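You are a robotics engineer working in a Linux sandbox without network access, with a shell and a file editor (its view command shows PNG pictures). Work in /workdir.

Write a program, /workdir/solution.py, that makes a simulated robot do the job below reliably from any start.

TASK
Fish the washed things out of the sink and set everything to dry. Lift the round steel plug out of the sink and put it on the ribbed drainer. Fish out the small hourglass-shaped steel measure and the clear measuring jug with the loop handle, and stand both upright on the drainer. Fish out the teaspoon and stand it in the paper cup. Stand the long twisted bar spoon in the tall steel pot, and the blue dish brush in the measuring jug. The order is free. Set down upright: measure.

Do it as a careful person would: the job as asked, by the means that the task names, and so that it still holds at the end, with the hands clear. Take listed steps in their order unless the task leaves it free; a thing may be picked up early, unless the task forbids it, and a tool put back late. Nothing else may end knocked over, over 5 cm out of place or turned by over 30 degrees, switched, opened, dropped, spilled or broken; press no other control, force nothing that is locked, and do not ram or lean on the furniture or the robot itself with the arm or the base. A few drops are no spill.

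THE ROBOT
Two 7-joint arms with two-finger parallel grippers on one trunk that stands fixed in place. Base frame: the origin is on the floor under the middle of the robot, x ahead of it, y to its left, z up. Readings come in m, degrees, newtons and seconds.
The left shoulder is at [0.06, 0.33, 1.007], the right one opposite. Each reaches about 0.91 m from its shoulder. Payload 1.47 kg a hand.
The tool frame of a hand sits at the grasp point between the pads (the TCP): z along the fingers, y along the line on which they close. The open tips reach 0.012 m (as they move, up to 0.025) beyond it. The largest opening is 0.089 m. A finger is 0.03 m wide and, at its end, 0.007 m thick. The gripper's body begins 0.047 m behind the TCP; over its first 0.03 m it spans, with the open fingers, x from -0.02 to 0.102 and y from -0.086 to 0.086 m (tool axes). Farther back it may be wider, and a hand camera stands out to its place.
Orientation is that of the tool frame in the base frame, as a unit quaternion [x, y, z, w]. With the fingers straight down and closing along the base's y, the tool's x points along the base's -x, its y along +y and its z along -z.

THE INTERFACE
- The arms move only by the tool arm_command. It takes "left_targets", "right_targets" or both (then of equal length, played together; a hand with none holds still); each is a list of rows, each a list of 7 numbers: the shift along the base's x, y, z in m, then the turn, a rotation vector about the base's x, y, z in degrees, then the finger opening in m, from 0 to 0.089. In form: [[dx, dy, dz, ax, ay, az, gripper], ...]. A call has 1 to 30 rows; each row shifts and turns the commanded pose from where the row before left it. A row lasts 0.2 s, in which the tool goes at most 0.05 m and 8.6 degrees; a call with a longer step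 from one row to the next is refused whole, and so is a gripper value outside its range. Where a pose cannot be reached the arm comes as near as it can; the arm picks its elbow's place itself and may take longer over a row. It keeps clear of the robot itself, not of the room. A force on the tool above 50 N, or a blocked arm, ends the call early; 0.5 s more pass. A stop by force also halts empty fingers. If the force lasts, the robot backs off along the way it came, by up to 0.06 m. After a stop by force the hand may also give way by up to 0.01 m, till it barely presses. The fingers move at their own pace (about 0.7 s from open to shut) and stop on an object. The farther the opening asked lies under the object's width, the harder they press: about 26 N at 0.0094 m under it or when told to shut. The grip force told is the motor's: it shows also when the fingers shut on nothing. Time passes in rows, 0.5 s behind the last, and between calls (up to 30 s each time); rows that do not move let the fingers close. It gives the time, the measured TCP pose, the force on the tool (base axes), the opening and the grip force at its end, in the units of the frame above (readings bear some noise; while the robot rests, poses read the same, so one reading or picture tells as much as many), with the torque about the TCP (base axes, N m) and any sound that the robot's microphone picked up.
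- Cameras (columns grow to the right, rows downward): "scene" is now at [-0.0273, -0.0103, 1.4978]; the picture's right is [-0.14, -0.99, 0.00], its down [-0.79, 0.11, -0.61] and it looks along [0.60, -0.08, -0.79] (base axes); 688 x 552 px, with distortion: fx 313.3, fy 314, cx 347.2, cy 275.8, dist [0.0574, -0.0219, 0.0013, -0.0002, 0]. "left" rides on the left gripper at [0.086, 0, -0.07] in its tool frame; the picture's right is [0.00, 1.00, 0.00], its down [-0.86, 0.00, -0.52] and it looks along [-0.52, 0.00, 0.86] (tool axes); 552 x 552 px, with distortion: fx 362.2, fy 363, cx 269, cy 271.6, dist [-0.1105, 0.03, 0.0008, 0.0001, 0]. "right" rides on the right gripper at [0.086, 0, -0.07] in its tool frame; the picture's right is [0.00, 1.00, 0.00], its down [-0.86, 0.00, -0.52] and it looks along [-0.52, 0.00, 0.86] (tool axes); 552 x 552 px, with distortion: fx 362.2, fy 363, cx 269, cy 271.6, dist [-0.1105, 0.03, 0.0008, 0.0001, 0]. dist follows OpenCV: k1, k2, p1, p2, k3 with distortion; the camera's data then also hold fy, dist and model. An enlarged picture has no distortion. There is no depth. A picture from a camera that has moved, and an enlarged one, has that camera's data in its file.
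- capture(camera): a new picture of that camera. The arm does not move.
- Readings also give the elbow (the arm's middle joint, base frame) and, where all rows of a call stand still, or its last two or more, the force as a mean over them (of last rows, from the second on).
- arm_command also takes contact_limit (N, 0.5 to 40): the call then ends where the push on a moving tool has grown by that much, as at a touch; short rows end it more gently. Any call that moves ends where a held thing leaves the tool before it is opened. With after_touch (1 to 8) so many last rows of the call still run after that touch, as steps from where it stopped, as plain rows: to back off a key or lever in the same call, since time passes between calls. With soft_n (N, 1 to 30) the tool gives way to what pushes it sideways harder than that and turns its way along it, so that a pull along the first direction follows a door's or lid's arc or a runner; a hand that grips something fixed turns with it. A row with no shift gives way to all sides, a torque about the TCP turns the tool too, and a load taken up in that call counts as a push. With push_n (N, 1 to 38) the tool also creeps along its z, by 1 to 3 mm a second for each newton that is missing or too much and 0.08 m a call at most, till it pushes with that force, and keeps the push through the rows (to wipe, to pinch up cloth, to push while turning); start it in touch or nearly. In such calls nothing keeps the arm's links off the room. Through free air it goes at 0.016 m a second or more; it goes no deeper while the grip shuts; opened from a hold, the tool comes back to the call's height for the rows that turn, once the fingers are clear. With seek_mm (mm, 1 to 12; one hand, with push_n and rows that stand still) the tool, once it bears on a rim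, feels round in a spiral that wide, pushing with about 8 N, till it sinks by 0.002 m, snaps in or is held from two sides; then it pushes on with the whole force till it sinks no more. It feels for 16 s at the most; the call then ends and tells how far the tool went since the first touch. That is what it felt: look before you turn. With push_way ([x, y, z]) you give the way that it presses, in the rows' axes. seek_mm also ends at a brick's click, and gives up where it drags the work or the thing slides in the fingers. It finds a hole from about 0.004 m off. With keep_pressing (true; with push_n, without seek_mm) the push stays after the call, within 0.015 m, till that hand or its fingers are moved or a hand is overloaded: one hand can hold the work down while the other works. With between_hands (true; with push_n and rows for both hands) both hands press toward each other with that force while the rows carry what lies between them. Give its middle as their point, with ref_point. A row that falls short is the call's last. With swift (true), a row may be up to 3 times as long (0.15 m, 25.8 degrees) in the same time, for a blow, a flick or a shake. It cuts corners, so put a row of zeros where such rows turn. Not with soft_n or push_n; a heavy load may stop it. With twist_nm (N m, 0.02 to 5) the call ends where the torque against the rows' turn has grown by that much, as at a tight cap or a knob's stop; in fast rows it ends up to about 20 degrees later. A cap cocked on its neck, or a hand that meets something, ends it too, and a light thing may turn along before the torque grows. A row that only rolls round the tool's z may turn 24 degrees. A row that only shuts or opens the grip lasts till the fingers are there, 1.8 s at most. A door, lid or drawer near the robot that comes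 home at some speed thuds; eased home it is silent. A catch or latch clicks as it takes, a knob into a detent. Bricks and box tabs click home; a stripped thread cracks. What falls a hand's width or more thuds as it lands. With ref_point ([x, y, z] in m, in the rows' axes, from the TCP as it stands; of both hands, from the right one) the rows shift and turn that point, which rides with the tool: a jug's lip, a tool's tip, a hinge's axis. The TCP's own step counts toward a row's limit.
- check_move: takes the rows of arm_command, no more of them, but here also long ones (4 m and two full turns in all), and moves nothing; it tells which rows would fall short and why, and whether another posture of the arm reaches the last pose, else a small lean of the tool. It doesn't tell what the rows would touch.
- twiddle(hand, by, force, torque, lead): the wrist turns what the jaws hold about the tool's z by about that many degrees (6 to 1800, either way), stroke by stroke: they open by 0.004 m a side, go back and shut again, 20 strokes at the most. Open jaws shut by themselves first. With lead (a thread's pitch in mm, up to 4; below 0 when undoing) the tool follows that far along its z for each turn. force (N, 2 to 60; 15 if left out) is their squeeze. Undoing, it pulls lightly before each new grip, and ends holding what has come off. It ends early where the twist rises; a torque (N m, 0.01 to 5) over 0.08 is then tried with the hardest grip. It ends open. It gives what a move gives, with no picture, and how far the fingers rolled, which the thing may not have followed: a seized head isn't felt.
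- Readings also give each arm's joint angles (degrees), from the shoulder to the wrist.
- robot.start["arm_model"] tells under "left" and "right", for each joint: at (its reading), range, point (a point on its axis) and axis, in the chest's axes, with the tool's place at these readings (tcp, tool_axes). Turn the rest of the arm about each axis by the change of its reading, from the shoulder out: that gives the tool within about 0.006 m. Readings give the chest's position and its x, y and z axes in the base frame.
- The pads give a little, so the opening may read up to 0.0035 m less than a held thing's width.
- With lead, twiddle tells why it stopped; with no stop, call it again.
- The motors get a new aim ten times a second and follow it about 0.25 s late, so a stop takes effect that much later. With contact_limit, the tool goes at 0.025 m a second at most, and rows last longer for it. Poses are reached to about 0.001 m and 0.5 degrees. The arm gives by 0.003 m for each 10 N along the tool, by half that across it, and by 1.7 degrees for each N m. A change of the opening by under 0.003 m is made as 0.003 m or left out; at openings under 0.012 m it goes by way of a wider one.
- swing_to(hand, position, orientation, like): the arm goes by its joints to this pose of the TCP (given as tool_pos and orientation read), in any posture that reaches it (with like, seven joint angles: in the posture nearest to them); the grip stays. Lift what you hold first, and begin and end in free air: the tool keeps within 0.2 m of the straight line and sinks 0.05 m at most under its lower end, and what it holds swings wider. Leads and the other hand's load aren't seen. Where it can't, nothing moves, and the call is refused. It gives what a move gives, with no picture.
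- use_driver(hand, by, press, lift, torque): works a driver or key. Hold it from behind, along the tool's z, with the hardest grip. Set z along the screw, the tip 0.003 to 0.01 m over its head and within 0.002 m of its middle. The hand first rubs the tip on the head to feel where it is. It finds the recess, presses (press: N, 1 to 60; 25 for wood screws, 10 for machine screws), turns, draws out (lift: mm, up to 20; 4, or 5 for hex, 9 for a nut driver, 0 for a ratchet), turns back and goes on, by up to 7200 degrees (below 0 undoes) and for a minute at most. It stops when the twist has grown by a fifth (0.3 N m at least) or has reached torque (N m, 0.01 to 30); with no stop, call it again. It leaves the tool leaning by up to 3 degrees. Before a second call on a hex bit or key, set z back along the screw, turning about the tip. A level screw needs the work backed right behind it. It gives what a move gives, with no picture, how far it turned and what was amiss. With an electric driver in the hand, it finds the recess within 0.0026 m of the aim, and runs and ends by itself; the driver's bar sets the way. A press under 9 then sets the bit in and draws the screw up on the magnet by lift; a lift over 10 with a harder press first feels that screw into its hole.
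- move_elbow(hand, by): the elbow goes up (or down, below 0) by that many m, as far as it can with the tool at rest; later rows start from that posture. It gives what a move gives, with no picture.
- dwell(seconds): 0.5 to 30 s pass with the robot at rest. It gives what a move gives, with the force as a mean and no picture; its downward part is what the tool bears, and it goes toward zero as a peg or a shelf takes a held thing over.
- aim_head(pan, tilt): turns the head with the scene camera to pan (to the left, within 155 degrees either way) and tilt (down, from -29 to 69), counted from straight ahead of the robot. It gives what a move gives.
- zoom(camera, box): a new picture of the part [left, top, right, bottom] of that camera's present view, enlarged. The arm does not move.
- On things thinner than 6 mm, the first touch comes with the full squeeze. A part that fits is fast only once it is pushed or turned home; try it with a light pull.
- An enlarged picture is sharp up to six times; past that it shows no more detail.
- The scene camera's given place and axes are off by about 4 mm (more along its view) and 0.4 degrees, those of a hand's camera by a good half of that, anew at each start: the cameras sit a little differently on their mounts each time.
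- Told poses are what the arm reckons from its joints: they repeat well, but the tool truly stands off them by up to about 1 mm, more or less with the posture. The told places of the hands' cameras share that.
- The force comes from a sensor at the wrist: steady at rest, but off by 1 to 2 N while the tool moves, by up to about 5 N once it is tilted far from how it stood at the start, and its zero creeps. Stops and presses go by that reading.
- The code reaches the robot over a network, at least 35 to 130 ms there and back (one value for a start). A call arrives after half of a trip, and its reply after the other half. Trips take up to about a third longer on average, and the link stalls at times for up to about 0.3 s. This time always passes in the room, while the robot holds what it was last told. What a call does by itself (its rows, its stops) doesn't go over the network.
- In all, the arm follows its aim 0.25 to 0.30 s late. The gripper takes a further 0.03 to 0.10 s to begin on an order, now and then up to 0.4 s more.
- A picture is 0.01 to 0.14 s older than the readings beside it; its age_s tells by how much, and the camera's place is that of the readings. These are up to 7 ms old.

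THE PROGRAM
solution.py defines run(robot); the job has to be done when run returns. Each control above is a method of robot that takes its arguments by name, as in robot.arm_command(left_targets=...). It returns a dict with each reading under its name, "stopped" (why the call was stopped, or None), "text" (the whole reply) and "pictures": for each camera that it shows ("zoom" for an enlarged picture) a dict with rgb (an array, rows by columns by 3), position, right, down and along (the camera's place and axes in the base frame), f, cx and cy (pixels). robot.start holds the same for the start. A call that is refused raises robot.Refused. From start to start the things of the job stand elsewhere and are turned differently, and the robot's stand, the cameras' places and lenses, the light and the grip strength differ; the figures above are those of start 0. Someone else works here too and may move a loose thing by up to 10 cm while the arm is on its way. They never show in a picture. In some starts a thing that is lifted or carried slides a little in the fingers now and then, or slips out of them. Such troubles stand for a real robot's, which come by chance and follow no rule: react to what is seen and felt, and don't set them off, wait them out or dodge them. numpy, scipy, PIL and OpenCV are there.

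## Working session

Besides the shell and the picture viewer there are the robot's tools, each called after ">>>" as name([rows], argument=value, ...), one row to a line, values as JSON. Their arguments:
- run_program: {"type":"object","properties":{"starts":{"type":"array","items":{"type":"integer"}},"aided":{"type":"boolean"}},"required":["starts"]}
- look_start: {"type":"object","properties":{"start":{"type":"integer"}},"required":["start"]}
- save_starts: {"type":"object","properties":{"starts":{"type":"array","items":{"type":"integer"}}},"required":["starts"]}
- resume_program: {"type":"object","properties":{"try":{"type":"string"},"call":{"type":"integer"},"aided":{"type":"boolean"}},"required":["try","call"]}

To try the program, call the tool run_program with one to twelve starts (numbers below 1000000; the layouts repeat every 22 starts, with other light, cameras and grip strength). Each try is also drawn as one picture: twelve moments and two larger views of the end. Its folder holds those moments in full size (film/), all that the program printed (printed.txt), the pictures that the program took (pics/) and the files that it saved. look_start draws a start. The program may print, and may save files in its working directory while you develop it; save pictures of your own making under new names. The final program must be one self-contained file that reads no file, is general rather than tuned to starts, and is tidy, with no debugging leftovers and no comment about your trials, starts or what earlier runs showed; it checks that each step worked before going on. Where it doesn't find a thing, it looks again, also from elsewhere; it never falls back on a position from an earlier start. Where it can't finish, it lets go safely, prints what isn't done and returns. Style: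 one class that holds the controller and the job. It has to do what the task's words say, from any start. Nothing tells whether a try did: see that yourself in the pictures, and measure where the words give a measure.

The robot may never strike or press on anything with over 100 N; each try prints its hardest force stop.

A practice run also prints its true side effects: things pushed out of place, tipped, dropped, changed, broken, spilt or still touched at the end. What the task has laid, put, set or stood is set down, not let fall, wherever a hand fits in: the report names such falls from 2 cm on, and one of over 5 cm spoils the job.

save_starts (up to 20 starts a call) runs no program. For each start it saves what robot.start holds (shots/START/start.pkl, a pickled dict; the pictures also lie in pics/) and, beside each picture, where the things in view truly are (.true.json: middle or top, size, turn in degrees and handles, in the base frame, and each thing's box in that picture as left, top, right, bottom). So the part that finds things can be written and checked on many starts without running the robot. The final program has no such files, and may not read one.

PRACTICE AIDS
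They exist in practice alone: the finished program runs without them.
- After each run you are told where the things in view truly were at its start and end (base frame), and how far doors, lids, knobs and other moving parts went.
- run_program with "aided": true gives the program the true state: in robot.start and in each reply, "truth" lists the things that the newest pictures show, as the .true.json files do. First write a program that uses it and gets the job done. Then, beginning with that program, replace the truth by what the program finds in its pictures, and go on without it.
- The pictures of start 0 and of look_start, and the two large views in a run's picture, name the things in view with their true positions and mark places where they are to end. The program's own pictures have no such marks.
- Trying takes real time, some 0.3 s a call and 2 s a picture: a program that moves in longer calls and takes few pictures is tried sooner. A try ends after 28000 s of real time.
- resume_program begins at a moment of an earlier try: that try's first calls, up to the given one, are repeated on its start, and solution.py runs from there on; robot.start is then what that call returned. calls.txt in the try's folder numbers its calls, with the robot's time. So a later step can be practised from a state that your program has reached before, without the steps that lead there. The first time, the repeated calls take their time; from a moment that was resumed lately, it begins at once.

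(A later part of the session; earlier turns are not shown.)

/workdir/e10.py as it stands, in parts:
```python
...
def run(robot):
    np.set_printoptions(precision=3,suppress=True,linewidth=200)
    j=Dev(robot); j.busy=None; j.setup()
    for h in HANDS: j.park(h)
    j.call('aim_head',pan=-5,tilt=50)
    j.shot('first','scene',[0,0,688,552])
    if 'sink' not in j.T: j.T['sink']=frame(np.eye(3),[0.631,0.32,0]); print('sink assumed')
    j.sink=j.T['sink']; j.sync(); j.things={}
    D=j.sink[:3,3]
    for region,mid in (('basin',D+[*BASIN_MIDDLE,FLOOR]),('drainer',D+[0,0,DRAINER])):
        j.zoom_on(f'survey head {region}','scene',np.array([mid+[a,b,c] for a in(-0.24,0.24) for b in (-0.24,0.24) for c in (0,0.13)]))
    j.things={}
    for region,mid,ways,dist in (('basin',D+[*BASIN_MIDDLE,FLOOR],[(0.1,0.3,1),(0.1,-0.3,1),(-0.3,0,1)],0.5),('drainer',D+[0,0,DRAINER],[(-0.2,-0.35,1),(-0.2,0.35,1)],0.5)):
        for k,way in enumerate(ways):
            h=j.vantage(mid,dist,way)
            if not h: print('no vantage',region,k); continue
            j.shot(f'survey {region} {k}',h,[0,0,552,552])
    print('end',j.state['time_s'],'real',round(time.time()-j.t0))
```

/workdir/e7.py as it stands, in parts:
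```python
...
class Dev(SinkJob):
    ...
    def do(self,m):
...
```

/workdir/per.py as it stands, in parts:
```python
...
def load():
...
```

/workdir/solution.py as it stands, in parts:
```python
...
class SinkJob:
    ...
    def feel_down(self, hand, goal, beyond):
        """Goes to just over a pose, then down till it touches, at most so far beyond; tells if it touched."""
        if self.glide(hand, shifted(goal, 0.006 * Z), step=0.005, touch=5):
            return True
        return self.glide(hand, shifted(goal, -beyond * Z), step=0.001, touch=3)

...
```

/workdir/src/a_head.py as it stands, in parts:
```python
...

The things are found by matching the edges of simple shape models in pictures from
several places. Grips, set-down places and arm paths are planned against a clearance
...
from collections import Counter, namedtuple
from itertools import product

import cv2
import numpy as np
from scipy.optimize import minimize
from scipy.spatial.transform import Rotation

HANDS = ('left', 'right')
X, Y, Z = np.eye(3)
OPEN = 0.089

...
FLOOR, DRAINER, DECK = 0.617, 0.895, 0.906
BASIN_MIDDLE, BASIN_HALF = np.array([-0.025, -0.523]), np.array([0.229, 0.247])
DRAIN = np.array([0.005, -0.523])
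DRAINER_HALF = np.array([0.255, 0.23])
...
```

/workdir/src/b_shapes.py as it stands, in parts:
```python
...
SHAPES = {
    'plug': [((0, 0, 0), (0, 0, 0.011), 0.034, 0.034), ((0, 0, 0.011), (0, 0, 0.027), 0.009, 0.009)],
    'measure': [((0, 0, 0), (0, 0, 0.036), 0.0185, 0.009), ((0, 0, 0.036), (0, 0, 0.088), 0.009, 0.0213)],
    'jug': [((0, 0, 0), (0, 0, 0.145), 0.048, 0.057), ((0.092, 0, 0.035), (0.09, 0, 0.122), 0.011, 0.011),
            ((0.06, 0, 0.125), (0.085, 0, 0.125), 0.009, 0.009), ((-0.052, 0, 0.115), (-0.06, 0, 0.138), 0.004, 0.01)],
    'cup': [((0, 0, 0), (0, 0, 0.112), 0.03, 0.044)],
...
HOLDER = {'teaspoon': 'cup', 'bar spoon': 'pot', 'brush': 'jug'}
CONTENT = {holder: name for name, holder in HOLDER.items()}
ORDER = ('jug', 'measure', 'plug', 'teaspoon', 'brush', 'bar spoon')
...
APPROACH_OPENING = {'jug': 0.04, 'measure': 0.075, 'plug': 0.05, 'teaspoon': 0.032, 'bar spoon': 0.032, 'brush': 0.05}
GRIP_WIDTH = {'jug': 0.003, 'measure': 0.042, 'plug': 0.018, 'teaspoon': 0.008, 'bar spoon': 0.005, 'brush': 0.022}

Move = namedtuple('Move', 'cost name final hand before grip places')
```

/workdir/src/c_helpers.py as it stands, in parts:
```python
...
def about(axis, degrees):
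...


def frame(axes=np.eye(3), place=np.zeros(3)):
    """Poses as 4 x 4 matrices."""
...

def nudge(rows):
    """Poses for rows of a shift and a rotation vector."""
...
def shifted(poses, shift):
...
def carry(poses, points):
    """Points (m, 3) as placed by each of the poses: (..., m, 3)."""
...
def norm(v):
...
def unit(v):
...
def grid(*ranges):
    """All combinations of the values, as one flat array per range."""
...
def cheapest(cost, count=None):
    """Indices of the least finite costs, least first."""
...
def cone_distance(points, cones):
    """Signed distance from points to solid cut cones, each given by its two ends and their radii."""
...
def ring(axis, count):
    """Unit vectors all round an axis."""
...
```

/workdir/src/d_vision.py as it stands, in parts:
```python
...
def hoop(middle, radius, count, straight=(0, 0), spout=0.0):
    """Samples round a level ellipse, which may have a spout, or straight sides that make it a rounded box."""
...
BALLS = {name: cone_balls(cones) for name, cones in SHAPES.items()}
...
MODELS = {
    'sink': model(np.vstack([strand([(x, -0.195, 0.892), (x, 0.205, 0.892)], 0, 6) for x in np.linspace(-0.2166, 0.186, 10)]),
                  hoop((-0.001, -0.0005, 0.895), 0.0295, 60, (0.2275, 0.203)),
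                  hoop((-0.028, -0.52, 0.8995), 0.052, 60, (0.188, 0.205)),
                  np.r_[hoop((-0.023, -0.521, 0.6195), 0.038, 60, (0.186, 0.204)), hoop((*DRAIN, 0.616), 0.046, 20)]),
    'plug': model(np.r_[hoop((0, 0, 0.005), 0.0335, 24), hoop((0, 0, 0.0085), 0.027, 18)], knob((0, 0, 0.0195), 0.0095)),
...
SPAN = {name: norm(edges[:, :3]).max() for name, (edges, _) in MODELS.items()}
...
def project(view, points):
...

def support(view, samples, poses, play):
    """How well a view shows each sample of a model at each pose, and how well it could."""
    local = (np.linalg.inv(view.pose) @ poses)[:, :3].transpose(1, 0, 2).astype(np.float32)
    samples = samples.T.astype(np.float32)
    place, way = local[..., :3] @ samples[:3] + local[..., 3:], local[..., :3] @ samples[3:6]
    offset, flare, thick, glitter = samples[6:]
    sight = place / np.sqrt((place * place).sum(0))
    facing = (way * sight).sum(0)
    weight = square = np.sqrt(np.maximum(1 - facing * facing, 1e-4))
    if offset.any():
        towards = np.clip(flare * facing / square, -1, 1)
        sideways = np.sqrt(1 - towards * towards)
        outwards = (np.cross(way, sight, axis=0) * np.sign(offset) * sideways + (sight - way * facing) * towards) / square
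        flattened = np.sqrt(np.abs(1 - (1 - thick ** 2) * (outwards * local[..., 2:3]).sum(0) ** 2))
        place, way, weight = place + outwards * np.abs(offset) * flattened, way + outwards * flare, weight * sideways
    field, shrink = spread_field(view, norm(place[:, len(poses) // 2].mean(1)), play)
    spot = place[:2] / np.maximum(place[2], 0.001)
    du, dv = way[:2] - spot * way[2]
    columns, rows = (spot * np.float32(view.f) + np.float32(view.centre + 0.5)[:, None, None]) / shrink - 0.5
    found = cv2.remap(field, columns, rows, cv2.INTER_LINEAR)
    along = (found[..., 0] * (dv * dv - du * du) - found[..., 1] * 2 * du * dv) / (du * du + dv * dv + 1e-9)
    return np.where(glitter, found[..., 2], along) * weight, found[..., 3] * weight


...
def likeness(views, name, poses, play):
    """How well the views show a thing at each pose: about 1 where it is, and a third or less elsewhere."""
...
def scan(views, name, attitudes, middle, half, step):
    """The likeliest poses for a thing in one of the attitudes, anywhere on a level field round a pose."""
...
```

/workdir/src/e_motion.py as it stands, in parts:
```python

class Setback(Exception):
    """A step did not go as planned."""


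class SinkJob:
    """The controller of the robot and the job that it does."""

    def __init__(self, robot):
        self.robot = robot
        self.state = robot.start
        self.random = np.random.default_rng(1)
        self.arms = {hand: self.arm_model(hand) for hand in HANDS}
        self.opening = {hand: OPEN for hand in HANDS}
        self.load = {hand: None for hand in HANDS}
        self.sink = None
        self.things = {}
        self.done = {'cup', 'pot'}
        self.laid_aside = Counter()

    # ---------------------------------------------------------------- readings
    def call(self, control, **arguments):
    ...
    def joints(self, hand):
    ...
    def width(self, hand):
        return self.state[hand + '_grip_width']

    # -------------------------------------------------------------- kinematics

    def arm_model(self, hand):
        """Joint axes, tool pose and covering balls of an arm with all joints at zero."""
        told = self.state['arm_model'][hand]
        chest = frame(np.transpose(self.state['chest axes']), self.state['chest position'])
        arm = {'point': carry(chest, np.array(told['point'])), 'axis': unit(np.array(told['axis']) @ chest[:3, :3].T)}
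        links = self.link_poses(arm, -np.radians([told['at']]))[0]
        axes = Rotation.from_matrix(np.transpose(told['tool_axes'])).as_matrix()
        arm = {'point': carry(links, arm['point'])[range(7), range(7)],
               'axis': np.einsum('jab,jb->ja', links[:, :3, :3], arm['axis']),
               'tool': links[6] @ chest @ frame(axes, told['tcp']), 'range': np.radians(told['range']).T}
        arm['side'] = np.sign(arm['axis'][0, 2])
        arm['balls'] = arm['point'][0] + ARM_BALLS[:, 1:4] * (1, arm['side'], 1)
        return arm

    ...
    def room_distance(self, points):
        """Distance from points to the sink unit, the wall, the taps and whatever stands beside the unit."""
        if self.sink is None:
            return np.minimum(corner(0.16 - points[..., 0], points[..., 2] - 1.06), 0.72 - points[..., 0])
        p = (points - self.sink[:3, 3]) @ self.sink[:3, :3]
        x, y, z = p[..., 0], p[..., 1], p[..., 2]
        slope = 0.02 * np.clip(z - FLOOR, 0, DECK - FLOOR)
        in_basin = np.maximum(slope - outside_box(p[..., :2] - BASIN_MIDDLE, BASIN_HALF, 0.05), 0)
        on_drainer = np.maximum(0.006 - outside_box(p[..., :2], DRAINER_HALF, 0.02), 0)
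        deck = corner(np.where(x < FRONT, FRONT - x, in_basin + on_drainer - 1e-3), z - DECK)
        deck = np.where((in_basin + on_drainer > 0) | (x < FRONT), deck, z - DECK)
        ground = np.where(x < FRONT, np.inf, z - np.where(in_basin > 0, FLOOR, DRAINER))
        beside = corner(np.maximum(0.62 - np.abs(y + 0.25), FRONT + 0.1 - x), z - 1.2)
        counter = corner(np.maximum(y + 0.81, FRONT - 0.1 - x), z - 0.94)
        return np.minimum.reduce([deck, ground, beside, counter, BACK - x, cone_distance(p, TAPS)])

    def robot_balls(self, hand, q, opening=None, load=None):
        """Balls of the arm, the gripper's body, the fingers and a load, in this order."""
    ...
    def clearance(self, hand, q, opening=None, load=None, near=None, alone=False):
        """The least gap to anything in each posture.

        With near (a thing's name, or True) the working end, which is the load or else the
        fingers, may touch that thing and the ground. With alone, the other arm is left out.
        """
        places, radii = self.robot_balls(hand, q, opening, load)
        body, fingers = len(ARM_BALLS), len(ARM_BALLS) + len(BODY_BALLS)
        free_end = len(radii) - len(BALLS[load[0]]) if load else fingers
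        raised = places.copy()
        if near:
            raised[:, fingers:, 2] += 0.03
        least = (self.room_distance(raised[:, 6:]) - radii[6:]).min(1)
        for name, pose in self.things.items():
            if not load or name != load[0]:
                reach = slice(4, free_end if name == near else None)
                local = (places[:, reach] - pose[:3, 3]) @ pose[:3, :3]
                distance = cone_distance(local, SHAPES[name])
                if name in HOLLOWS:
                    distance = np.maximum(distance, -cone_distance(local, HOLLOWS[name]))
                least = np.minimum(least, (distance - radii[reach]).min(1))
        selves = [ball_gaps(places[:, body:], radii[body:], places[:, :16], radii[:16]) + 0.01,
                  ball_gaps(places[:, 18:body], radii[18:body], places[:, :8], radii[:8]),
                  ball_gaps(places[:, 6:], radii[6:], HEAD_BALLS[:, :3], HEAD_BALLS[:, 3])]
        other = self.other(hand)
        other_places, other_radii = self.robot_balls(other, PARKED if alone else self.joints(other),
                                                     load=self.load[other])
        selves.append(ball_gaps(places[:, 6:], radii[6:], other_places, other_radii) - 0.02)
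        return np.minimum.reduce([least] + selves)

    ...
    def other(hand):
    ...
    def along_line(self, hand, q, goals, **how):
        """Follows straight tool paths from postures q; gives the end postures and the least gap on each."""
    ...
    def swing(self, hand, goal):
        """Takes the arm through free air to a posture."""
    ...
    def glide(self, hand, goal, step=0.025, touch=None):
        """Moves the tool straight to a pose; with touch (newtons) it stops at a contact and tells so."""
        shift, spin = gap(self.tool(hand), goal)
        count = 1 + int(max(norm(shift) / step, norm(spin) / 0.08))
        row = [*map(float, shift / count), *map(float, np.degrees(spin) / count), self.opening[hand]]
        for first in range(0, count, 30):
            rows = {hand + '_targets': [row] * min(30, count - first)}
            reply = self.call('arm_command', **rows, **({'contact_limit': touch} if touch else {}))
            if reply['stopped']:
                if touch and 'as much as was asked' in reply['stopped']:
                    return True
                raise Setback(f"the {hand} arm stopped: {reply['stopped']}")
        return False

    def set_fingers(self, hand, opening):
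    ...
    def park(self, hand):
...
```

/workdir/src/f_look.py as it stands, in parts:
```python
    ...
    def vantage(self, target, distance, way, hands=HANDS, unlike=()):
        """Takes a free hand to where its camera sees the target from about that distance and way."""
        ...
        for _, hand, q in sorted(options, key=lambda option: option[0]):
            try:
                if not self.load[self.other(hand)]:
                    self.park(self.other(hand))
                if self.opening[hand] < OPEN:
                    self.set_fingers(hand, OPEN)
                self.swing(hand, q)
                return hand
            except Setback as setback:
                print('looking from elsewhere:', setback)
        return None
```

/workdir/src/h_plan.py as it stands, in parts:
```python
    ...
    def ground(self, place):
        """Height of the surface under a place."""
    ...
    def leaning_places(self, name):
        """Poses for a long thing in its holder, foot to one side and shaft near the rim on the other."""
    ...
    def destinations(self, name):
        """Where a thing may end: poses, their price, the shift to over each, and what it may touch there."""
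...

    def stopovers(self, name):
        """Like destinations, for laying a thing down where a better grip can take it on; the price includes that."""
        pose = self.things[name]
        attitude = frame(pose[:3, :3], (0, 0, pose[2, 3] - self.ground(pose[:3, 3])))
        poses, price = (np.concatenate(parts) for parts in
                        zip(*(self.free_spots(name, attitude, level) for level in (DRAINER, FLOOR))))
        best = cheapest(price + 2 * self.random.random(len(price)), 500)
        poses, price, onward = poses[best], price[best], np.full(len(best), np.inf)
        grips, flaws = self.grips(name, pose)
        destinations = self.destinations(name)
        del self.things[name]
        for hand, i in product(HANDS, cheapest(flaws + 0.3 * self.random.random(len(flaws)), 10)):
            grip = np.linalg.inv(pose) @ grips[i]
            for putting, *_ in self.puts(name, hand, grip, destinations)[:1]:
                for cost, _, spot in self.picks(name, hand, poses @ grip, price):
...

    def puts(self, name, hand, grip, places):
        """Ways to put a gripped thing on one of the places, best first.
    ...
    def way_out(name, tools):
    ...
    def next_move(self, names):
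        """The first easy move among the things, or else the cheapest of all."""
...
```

View /workdir/start0/pics/000_scene.png

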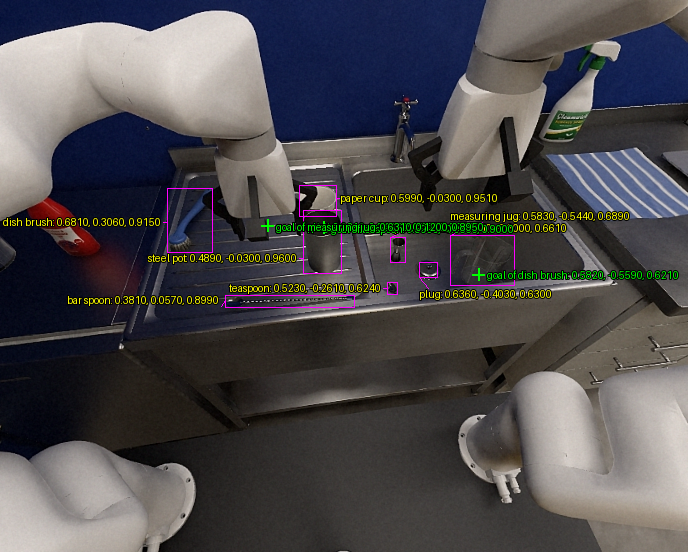

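```bash
cd /workdir; df -h . | tail -1; mkdir -p old/src_ctx3a; cp src/*.py old/src_ctx3a/
cat >> src/d_vision.py <<'EOF'


def climb(score, rows, spread, rounds, random):
    """Moves rows of parameters uphill on a score, by random trials that draw in from the given spread."""
    count = 8 * rows.shape[1]
    for step in range(rounds):
        trials = random.normal(0, spread * 0.25 ** (step / rounds), (len(rows), count // 2, rows.shape[1]))
        trials = rows[:, None] + np.concatenate([trials, -trials], 1)
        order = np.argsort(-score(trials), axis=1)[:, :count // 6]
        rows = np.take_along_axis(trials, order[..., None], 1).mean(1)
    return rows


def levers(name):
    """What turns a row of six lengths into a shift and a rotation vector that move a thing about that far."""
    return np.array([1, 1, 1, *[1 / SPAN[name]] * 3])


def fit(views, name, poses, freedom, random, pivot=None, count=24):
    """The likeliest of the poses and their scores, each bettered within the freedom about a pivot or its own place."""
    poses = poses[cheapest(-likeness(views, name, poses, 0.003), count)]
    pivots = frame(place=poses[:, :3, 3]) if pivot is None else np.tile(pivot, (len(poses), 1, 1))
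    held, basis = np.linalg.inv(pivots) @ poses, np.diag(levers(name))[np.flatnonzero(freedom)]

    def placed(trials):
        return pivots[:, None] @ nudge(trials @ basis) @ held[:, None]

    rows = np.zeros((len(poses), len(basis)))
    for play in (0.003, 0.0012):
        rows = climb(lambda trials: likeness(views, name, placed(trials), play), rows, 0.9 * play, 1 + len(basis), random)
    poses = placed(rows[:, None])[:, 0]
    return poses, likeness(views, name, poses, 0.0012)


def displacement(name, poses, pose):
    """How far the parts of a thing at the poses lie from where they do at one pose."""
    ends = np.array([end for cone in SHAPES[name] for end in cone[:2]], float)
    return norm(carry(poses, ends) - carry(pose, ends)).max(-1)


def follow(views, name, believed, spread, random, pivot=None):
    """Fits a thing round where it is believed to be, and leaves that place only for a clearly better one."""
    hinge = frame(place=believed[:3, 3]) if pivot is None else pivot
    starts = hinge @ nudge(random.normal(0, spread, (2000, 6)) * levers(name)) @ np.linalg.inv(hinge) @ believed
    poses, scores = (np.concatenate(parts) for parts in
                     zip(*(fit(views, name, some, spread, random, hinge, 12) for some in (believed[None], starts))))
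    best = np.argmax(scores * (0.7 + 0.3 * np.exp(-(displacement(name, poses, believed) / 0.005) ** 2)))
    return poses[best], scores[best]


def overlap(name, pose, other, theirs):
    """Whether two things at these poses would reach into each other."""
    relative = np.linalg.inv(theirs) @ pose
    return min(cone_distance(carry(relative, BALLS[name][:, :3]), SHAPES[other]).min(),
               cone_distance(carry(np.linalg.inv(relative), BALLS[other][:, :3]), SHAPES[name]).min()) < -0.003
EOF
cat > src/g_see.py <<'EOF'

    def snap(self, camera, level, points=None):
        """A view of a level from a camera, enlarged round the points if there are any."""
        lens = self.robot.start['pictures'][camera]
        size = np.array(lens['rgb'].shape[1::-1])
        middle = half = size / 2
        if points is not None:
            local = carry(np.linalg.inv(self.head), points)
            spots = local[:, :2] / np.maximum(local[:, 2:], 0.01)
            spots = spots * lens['f'] * (1 + lens['dist'][0] * norm(spots)[:, None] ** 2) + (lens['cx'], lens['cy'])
            half = half * np.clip((np.ptp(spots, axis=0) / size).max(), 1 / 6, 1)
            middle = np.clip((spots.min(0) + spots.max(0)) / 2, half, size - half)
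        box = [int(edge) for edge in (*(middle - half), *(middle + half))]
        return self.as_view(self.call('zoom', camera=camera, box=box)['pictures']['zoom'], camera, level)

    def as_view(self, picture, camera, level):
        """A picture with its camera's pose, and with a mask of where the level can be seen in it."""
        told = frame(np.transpose([picture['right'], picture['down'], picture['along']]), picture['position'])
        view = SimpleNamespace(rgb=picture['rgb'], f=picture['f'], centre=np.array([picture['cx'], picture['cy']]),
                               camera=camera, level=level, told=told, pose=told @ self.mounts[camera], fields={},
                               seen=np.ones(picture['rgb'].shape[:2], np.float32))
        if level == FLOOR:
            rim = hoop((*BASIN_MIDDLE, DECK), 0.05, 40, BASIN_HALF - 0.043)
            view.seen = covered(view, carry(self.sink, rim[:, :3]), 1)
        for name in {'cup', 'pot'} & set(self.things):
            base, top, narrow, wide = SHAPES[name][0]
            rings = [carry(self.things[name], end + radius * ring(Z, 24)) for end, radius in
                     ((base + 0.003 * Z, narrow - 0.003), (top, wide - 0.003), (top, wide + 0.004))]
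            view.seen *= 1 - covered(view, np.vstack(rings[:2]), 0) * (1 - covered(view, rings[2], 1))
        for hand in HANDS:
            (places,), radii = self.robot_balls(hand, self.joints(hand), self.width(hand))
            local = carry(np.linalg.inv(view.pose), places)
            for spot, radius, depth, distance in zip(project(view, places), radii, local[:, 2], norm(local)):
                if depth > 0.03 and distance > radius + 0.02:
                    size = view.f * (radius + 0.003) * np.sqrt(distance / depth) / depth
                    cv2.circle(view.seen, [round(value) for value in spot], int(size), 0, -1)
        return view

    def middle(self, level):
        """The pose of the middle of the basin's floor or of the drainer."""
        return self.sink @ frame(place=(*(BASIN_MIDDLE if level == FLOOR else (0, 0)), level))

    def find_sink(self):
        """Looks round with the head for the sink unit."""
        for hand in HANDS:
            self.park(hand)
        for pan, tilt in ((-5, 50), (-5, 42), (20, 50), (-30, 50)):
            self.call('aim_head', pan=pan, tilt=tilt)
            view = self.snap('scene', DRAINER)
            poses = scan([view], 'sink', frame(about(Z, np.arange(-6, 7, 1.5))), frame(place=(0.6, -0.05, 0)), (0.55, 0.95), 0.006)
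            poses, scores = fit([view], 'sink', poses, ON_LEVEL, self.random, count=8)
            if scores.max() > 0.45:
                self.head, self.sink = view.told, poses[scores.argmax()]
                return
        raise RuntimeError('the sink is not to be seen')

    def calibrate(self, views):
        """Fits the pose of the sink unit and how the cameras sit on their mounts to views of both levels."""
        edges = MODELS['sink'][0]
        doubts = np.outer((1.7, 1, 1), (0.002, 0.002, 0.002, 0.003, 0.003, 0.003))

        def unpack(rows):
            mounts = nudge(rows[:, 3:].reshape(-1, 3, 6) * doubts).swapaxes(0, 1)
            return self.sink @ nudge(0.004 * rows[:, :3] @ np.eye(6)[[0, 1, 5]]), dict(zip(CAMERAS, mounts))

        def score(trials):
            sinks, mounts = unpack(trials[0])
            total = -0.5 * norm(trials[:, :, 3:]) ** 2
            for view in views:
                poses = view.pose @ np.linalg.inv(view.told @ mounts[view.camera]) @ sinks
                total += support(view, edges[(edges[:, 2] < 0.8) == (view.level == FLOOR)], poses, play)[0].sum(1)
            return total

        best = np.zeros((1, 21))
        for play, spread in ((0.005, 0.8), (0.0025, 0.4), (0.001, 0.25)):
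            best = climb(score, best, spread, 14, self.random)
        (self.sink,), mounts = unpack(best)
        self.mounts = {camera: mount for camera, (mount,) in mounts.items()}
        for view in views:
            view.pose = view.told @ self.mounts[view.camera]

    def survey(self, level, ways):
        """Views of a level from the head, from a hand that holds something, and from a free hand along each way."""
        middle, views = self.middle(level), []
        for hand in HANDS:
            if self.load[hand]:
                views.append(self.snap(hand, level))
            else:
                self.park(hand)
        views.append(self.snap('scene', level, carry(middle, np.transpose(grid((-0.25, 0.25), (-0.25, 0.25), (0, 0.2))))))
        for x, y in ways:
            hand = self.vantage(middle[:3, 3], 0.5, (x + (0.1 if level == FLOOR else -0.2), y, 1))
            if hand:
                views.append(self.snap(hand, level))
        return views

    def sightings(self, name, views):
        """Poses where views of one level may show a thing, with their scores."""
        level = views[0].level
        headings = frame(about(Z, np.arange(0, 360, 360 if name in ROUND else np.degrees(0.0045 / SPAN[name]))))
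        poses = scan(views, name, headings, self.middle(level), (0.3, 0.3), 0.003)
        if name == 'jug':
            poses = np.concatenate([poses, (poses[:6, None] @ headings).reshape(-1, 4, 4)])
        poses, scores = fit(views, name, poses, ON_LEVEL, self.random)
        sunk = (self.room_distance(carry(poses, BALLS[name][:, :3]) + 0.012 * Z) < -0.003).any(1)
        afloat = np.array([self.ground(pose[:3, 3]) != level for pose in poses])
        found = list(zip(scores[~sunk & ~afloat], poses[~sunk & ~afloat]))
        if level == DRAINER and HOLDER.get(name) in set(self.things) - self.unsure:
            found.append(self.standing(name, views))
        return found

    def standing(self, name, views):
        """The best score and pose for a long thing that stands in its holder."""
        places = self.leaning_places(name)[0]
        if name in self.things and self.settled(name):
            places = np.concatenate([places, np.tile(self.things[name], (len(places) // 3, 1, 1))])
        trials = self.random.normal(0, (0.003, 0.006, 0.006, 0.3, 0.06, 0.06), (16000, 6))
        poses = self.random.choice(places, len(trials)) @ nudge(trials)
        poses, scores = fit(views, name, poses[self.stands_in(name, poses)], np.ones(6), self.random, count=12)
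        scores *= self.stands_in(name, poses)
        return scores.max(), poses[scores.argmax()]

    def locate(self, views):
        """Finds what it can of the things that are not sure, the plainest first, holders before what stands in them."""
        levels = [some for some in ([view for view in views if view.level == level] for level in (FLOOR, DRAINER)) if some]
        for long in (False, True):
            found = [(score, name, pose) for name in SHAPES if name in self.unsure and (name in HOLDER) == long
                     for some in levels for score, pose in self.sightings(name, some) if score > FOUND]
            for _, name, pose in sorted(found, key=lambda sighting: -sighting[0]):
                others = set(self.things) - self.unsure - {HOLDER.get(name), CONTENT.get(name), self.held()}
                if name in self.unsure and not any(overlap(name, pose, other, self.things[other]) for other in others):
                    if name in self.things and displacement(name, pose, self.things[name]) < 0.006:
                        self.trusted.add(name)
                    self.things[name] = pose
                    self.unsure.remove(name)

    def search(self):
        """Looks from more and more places till the things that are not sure are found, and forgets the rest."""
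        views, first = [], not self.things
        likely = [self.ground(self.things[name][:3, 3]) for name in self.unsure if name in self.things]
        for ways, level in product(SURVEY_WAYS, sorted((FLOOR, DRAINER), key=likely.count, reverse=True)):
            views += self.survey(level, ways)
            if first and level == DRAINER and ways == SURVEY_WAYS[0]:
                self.calibrate(views)
            if self.things or level == DRAINER:
                self.locate(views)
            if not self.unsure:
                return
        print('not to be found:', ', '.join(sorted(self.unsure)))
        self.things = {name: pose for name, pose in self.things.items() if name not in self.unsure}
        self.unsure.clear()

    def glance(self, hand, place):
        """Views of what lies round a place, from a hand as it stands and from the head."""
        level = self.ground(place)
        points = np.transpose(grid((-0.16, 0.16), (-0.16, 0.16), (0, 0.2))) + (*place[:2], level)
        return [self.snap(hand, level), self.snap('scene', level, points)]

    def in_place(self, name, views, needed):
        """Whether a thing is still in place. One that is needed has to show there, another must not show elsewhere."""
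        believed = self.things[name]
        if name in HOLDER and self.settled(name):
            if needed:
                score, self.things[name] = self.standing(name, views)
            return not needed or score > FOUND
        if not needed and likeness(views, name, believed, 0.003) > 0.5:
            return True
        pose, score = follow(views, name, believed, 0.008 * ON_LEVEL, self.random)
        if score > SHOWN and displacement(name, pose, believed) < 0.006:
            self.things[name] = pose if needed else believed
            return True
        if needed and name not in self.trusted:
            return False
        return not any(other > max(0.75, 1.4 * score * (displacement(name, pose, believed) < 0.006))
                       and 0.008 < norm((place - believed)[:3, 3]) < 0.13 for other, place in self.sightings(name, views))

    def check(self, views, needed, around=None):
        """Makes sure that the needed things, and those around a place, are still in place."""
        for name, pose in self.things.items():
            nearby = around is not None and self.ground(pose[:3, 3]) == views[0].level and norm((pose[:3, 3] - around)[:2]) < 0.25
            if name != self.held() and (name in needed or nearby) and not self.in_place(name, views, name in needed):
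                self.unsure |= {name, CONTENT.get(name)} & set(self.things) - {self.held()}
        if self.unsure:
            raise RuntimeError('not where expected: ' + ', '.join(sorted(self.unsure)))
EOF
cat > src/j_job.py <<'EOF'

    # ---------------------------------------------------------------- handling

    def feel_down(self, hand, goal, beyond):
        """Goes to just over a pose, then down till it touches, at most so far beyond; tells if it touched."""
        if self.glide(hand, shifted(goal, 0.006 * Z), step=0.005, touch=5):
            return True
        return self.glide(hand, shifted(goal, -beyond * Z), step=0.001, touch=3)

    def short_of(self, hand, goal):
        return norm((goal - self.tool(hand))[:3, 3])

    def reach(self, move, opening):
        """Brings the fingers down to a thing, making sure on the way that it is still there."""
        name, hand = move.name, move.hand
        self.park(self.other(hand))
        self.set_fingers(hand, opening)
        self.swing(hand, move.before)
        self.way_back[hand], place = self.tool(hand), self.things[name][:3, 3]
        self.check(self.glance(hand, place), [name], place)
        goal = self.things[name] @ move.grip
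        self.glide(hand, shifted(goal, -0.035 * goal[:3, 2]), step=0.015)
        self.check(self.glance(hand, place), [name])
        goal = self.things[name] @ move.grip
        self.unsure.add(name)
        touched = self.feel_down(hand, goal, 0.004) if name in BOWLS else self.glide(hand, goal, step=0.005, touch=5)
        if touched and self.short_of(hand, goal) > 0.009:
            raise RuntimeError(f'the fingers met something before the {name}')

    def holds(self, hand, name):
        return max(GRIP_WIDTH[name] - 0.012, 0.0015) < self.width(hand) < GRIP_WIDTH[name] + 0.01

    def take(self, move):
        name, hand = move.name, move.hand
        self.reach(move, APPROACH_OPENING[name])
        self.set_fingers(hand, 0)
        if not self.holds(hand, name):
            self.set_fingers(hand, APPROACH_OPENING[name])
            raise RuntimeError(f'the grip missed the {name}')
        self.unsure.remove(name)
        self.load[hand], self.move = (name, np.linalg.inv(self.tool(hand)) @ self.things[name]), move
        self.way_back[hand] = shifted(self.tool(hand), 0.05 * Z)
        self.glide(hand, self.way_back[hand], step=0.01)
        self.way_back[hand] = None

    def drag(self, move):
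        """Draws a spoon out into the open with a finger tip in its bowl."""
        self.reach(move, 0)
        rows = [[0] * 7] * 2 + [[*map(float, move.places / 15), 0, 0, 0, 0]] * 15
        self.way_back[move.hand] = shifted(self.tool(move.hand), move.places + 0.04 * Z)
        self.call('arm_command', **{move.hand + '_targets': rows}, push_n=3, push_way=[0, 0, -1])
        self.laid_aside[move.name] += 1
        self.back_off(move.hand)

    def inspect_load(self, hand, views):
        """Sees how the load sits in the fingers, with the other hand too if need be; gives how far it has slid."""
        (name, held), tool, other = self.load[hand], self.tool(hand), self.other(hand)
        if not self.holds(hand, name):
            raise RuntimeError(f'the {name} is no longer in the fingers')
        pose, score = follow(views, name, tool @ held, IN_FINGERS, self.random, tool)
        if score < FOUND or displacement(name, pose, tool @ held) > 0.01:
            side = unit(tool[:3, 1] * (1, 1, 0))
            side *= np.sign(side @ (self.arms[other]['point'][0] - pose[:3, 3]))
            if self.vantage(pose[:3, 3], 0.4, side + 0.8 * Z, [other]):
                views.append(self.snap(other, views[0].level))
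                self.park(other)
                pose, score = follow(views, name, tool @ held, IN_FINGERS, self.random, tool)
        if score > SHOWN:
            self.load[hand] = name, np.linalg.inv(tool) @ pose
        return displacement(name, self.load[hand][1], held)

    def put(self, hand):
        """Sets the load down where it is to go, or else where it can be taken up anew."""
        name, final = self.load[hand][0], self.move.aim == 'end'
        holder = [HOLDER[name]] if final and name in HOLDER else []
        self.park(self.other(hand))
        for _ in range(3):
            places = self.destinations(name) if final else self.move.places
            options = set(holder) <= set(self.things) and self.puts(name, hand, np.linalg.inv(self.load[hand][1]), places)
            if not options:
                self.move = self.move._replace(aim='stopover', places=self.stopovers(name))
                raise RuntimeError(f'no place for the {name} with this grip')
            _, above, hover, pose = options[0]
            self.swing(hand, above)
            views, before = self.glance(hand, pose[:3, 3]), dict(self.things)
            slid = self.inspect_load(hand, views)
            self.check(views, holder, pose[:3, 3])
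            if slid < 0.008:
                break
        rise = (hover - pose)[:3, 3]
        pose = shifted(pose, sum((self.things[other] - before[other])[:3, 3] for other in holder))
        goal = pose @ np.linalg.inv(self.load[hand][1])
        self.way_back[hand] = shifted(goal, rise)
        self.glide(hand, self.way_back[hand], step=0.01)
        if not self.glide(hand, shifted(goal, 0.2 * rise), step=0.01, touch=5):
            self.feel_down(hand, goal, 0.002 if holder == ['cup'] else 0.012)
        if self.short_of(hand, goal) > 0.03:
            self.unsure.update(holder)
            raise RuntimeError(f'the {name} met something on its way down')
        self.things[name], self.load[hand] = pose, None
        self.trusted.discard(name)
        self.laid_aside[name] += not final
        self.way_back[hand] = self.way_out(name, self.tool(hand))
        self.set_fingers(hand, GRIP_WIDTH[name] + 0.018)
        self.glide(hand, self.way_back[hand], step=0.01)
        self.way_back[hand] = self.tool(hand)
        self.check(self.glance(hand, pose[:3, 3]), [name] + holder)
        self.way_back[hand] = None

    def back_off(self, hand):
        """Takes a hand from among the things, the way it came and then upwards."""
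        if self.way_back[hand] is None:
            return
        goal, self.way_back[hand] = self.way_back[hand], None
        self.glide(hand, goal, step=0.01, touch=12)
        if not self.load[hand]:
            goals = shifted(self.tool(hand), np.outer((0.16, 0.1, 0.05), Z))
            _, room = self.along_line(hand, np.tile(self.joints(hand), (3, 1)), goals)
            if room.max() > 0.01:
                self.glide(hand, goals[np.argmax(room > 0.01)])

    # ----------------------------------------------------------------- the job

    def recover(self):
        """Notes a lost load and takes the hands clear."""
        self.call('dwell', seconds=1)
        for hand in HANDS:
            if self.load[hand] and not self.holds(hand, self.load[hand][0]):
                name, held = self.load[hand]
                self.things[name], self.load[hand] = self.tool(hand) @ held, None
                self.unsure |= {other for other, pose in self.things.items()
                                if norm((pose - self.things[name])[:2, 3]) < 0.25}
                if self.way_back[hand] is None:
                    self.way_back[hand] = self.tool(hand)
            self.back_off(hand)

    def step(self):
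        """Does what is due next; tells whether there was anything to do."""
        due = [name for name in ORDER if name in self.things and not self.settled(name) and self.tries[name] < 7
               and (name not in HOLDER or self.settled(HOLDER[name]))]
        if self.unsure:
            self.search()
        elif self.held():
            self.put(self.move.hand)
        elif due:
            move = self.next_move(due)
            self.tries[move.name] += 1
            if not np.isfinite(move.cost):
                self.unsure.update(due)
                self.tries.update(due * 2)
                raise RuntimeError('no way to take up: ' + ', '.join(due))
            (self.drag if move.aim == 'drag' else self.take)(move)
        else:
            views = self.survey(DRAINER, SURVEY_WAYS[0][:1])
            self.check(views, [name for name in ORDER if self.settled(name) and name not in self.trusted])
            return False
        return True

    def let_go(self, hand):
        """Lowers a load till it touches, opens the fingers and parks the arm."""
        if self.load[hand]:
            tool = self.tool(hand)
            self.glide(hand, shifted(tool, (self.ground(tool[:3, 3]) - tool[2, 3]) * Z), touch=3)
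            self.set_fingers(hand, min(self.width(hand) + 0.02, OPEN))
            self.load[hand], self.way_back[hand] = None, tool
        self.back_off(hand)
        self.park(hand)

    def attempt(self, action, *arguments):
        """Gives what an action gives, or None after telling what went wrong."""
        try:
            return action(*arguments)
        except RuntimeError as setback:
            print('setback:', setback)
            return None

    def run(self):
        self.attempt(self.find_sink)
        for _ in range(60 * (self.sink is not None)):
            outcome = self.attempt(self.step)
            if outcome is None:
                self.attempt(self.recover)
            elif not outcome:
                break
        for hand in HANDS:
            self.attempt(self.let_go, hand)
        left = [name for name in ORDER if name in self.unsure or not self.settled(name)]
        print('not done: ' + ', '.join(left) if left else 'everything is set to dry')


def run(robot):
    SinkJob(robot).run()
EOF
python - <<'EOF'
import re
def sub(f,a,b,n=1):
    s=open(f).read(); assert s.count(a)>=1,(f,a); open(f,'w').write(s.replace(a,b) if n==0 else s.replace(a,b,n))
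A='src/a_head.py'
sub(A,"from itertools import product\n","from itertools import product\nfrom types import SimpleNamespace\n")
sub(A,"from scipy.optimize import minimize\n","")
sub(A,"HANDS = ('left', 'right')\n","HANDS = ('left', 'right')\nCAMERAS = ('scene', *HANDS)\n")
sub(A,"DRAIN = np.array([0.005,","DRAIN = np.array([0.0055,")
B='src/b_shapes.py'
sub(B,"Move = namedtuple('Move', 'cost name final hand before grip places')",
"""BOWLS = {'teaspoon': 0.047, 'bar spoon': 0.124}
ROUND = ('plug', 'measure', 'cup', 'pot')

# Scores from which a thing counts as found anew, or as showing where it is expected.
FOUND, SHOWN = 0.62, 0.4
# How a thing can shift and turn on a level, and how far (m) in the fingers.
ON_LEVEL = np.array([1, 1, 0, 0, 0, 1])
IN_FINGERS = np.array([0.008, 0.001, 0.011, 0, 0.016, 0])
# How far the hands' cameras lean off the vertical in each round of a search.
SURVEY_WAYS = (((0, 0.32), (0, -0.32)), ((-0.35, 0), (0.1, 0)), ((-0.25, 0.5), (-0.25, -0.5)))

Move = namedtuple('Move', 'cost name aim hand before grip places')""")
sub(B,"\n\nBOWLS","\nBOWLS")
E='src/e_motion.py'
sub(E,'''class Setback(Exception):
    """A step did not go as planned."""


''','')
sub(E,'''does."""
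''','''does. A step that goes wrong raises RuntimeError."""
''')
sub(E,'Setback','RuntimeError',0); sub('src/f_look.py','Setback','RuntimeError',0)
sub(E,'''        self.sink = None
        self.things = {}
        self.done = {'cup', 'pot'}
        self.laid_aside = Counter()
''','''        self.way_back = {hand: None for hand in HANDS}
        self.mounts = {camera: frame() for camera in CAMERAS}
        self.head = self.sink = self.move = None
        self.things, self.unsure, self.trusted = {}, set(SHAPES), set()
        self.tries, self.laid_aside = Counter(), Counter()
''')
sub(E,'''        return self.state[hand + '_grip_width']
''','''        return self.state[hand + '_grip_width']

    def held(self):
        return next((load[0] for load in self.load.values() if load), None)
''')
sub(E,"z - np.where(in_basin > 0, FLOOR, DRAINER))","z - np.where(in_basin > 0, FLOOR, DRAINER))")
sub(E,'''        least = (self.room_distance(raised[:, 6:]) - radii[6:]).min(1)
''','''        if self.sink is not None and not self.things:
            raised[..., 2] -= 0.16
        least = (self.room_distance(raised[:, 6:]) - radii[6:]).min(1)
''')
V='src/d_vision.py'
sub(V,'''def support(view''','''def covered(view, points, otherwise):
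    """A mask of the hull of points in a view; all of one value if they reach behind the camera."""
    if ((points - view.pose[:3, 3]) @ view.pose[:3, 2]).min() < 0.03:
        return np.full_like(view.seen, otherwise)
    return cv2.fillConvexPoly(0 * view.seen, cv2.convexHull(np.round(project(view, points)).astype(np.int32)), 1)


def support(view''')
EOF
```

```text
/dev/vda        252G  2.3G   79G   3% /
```

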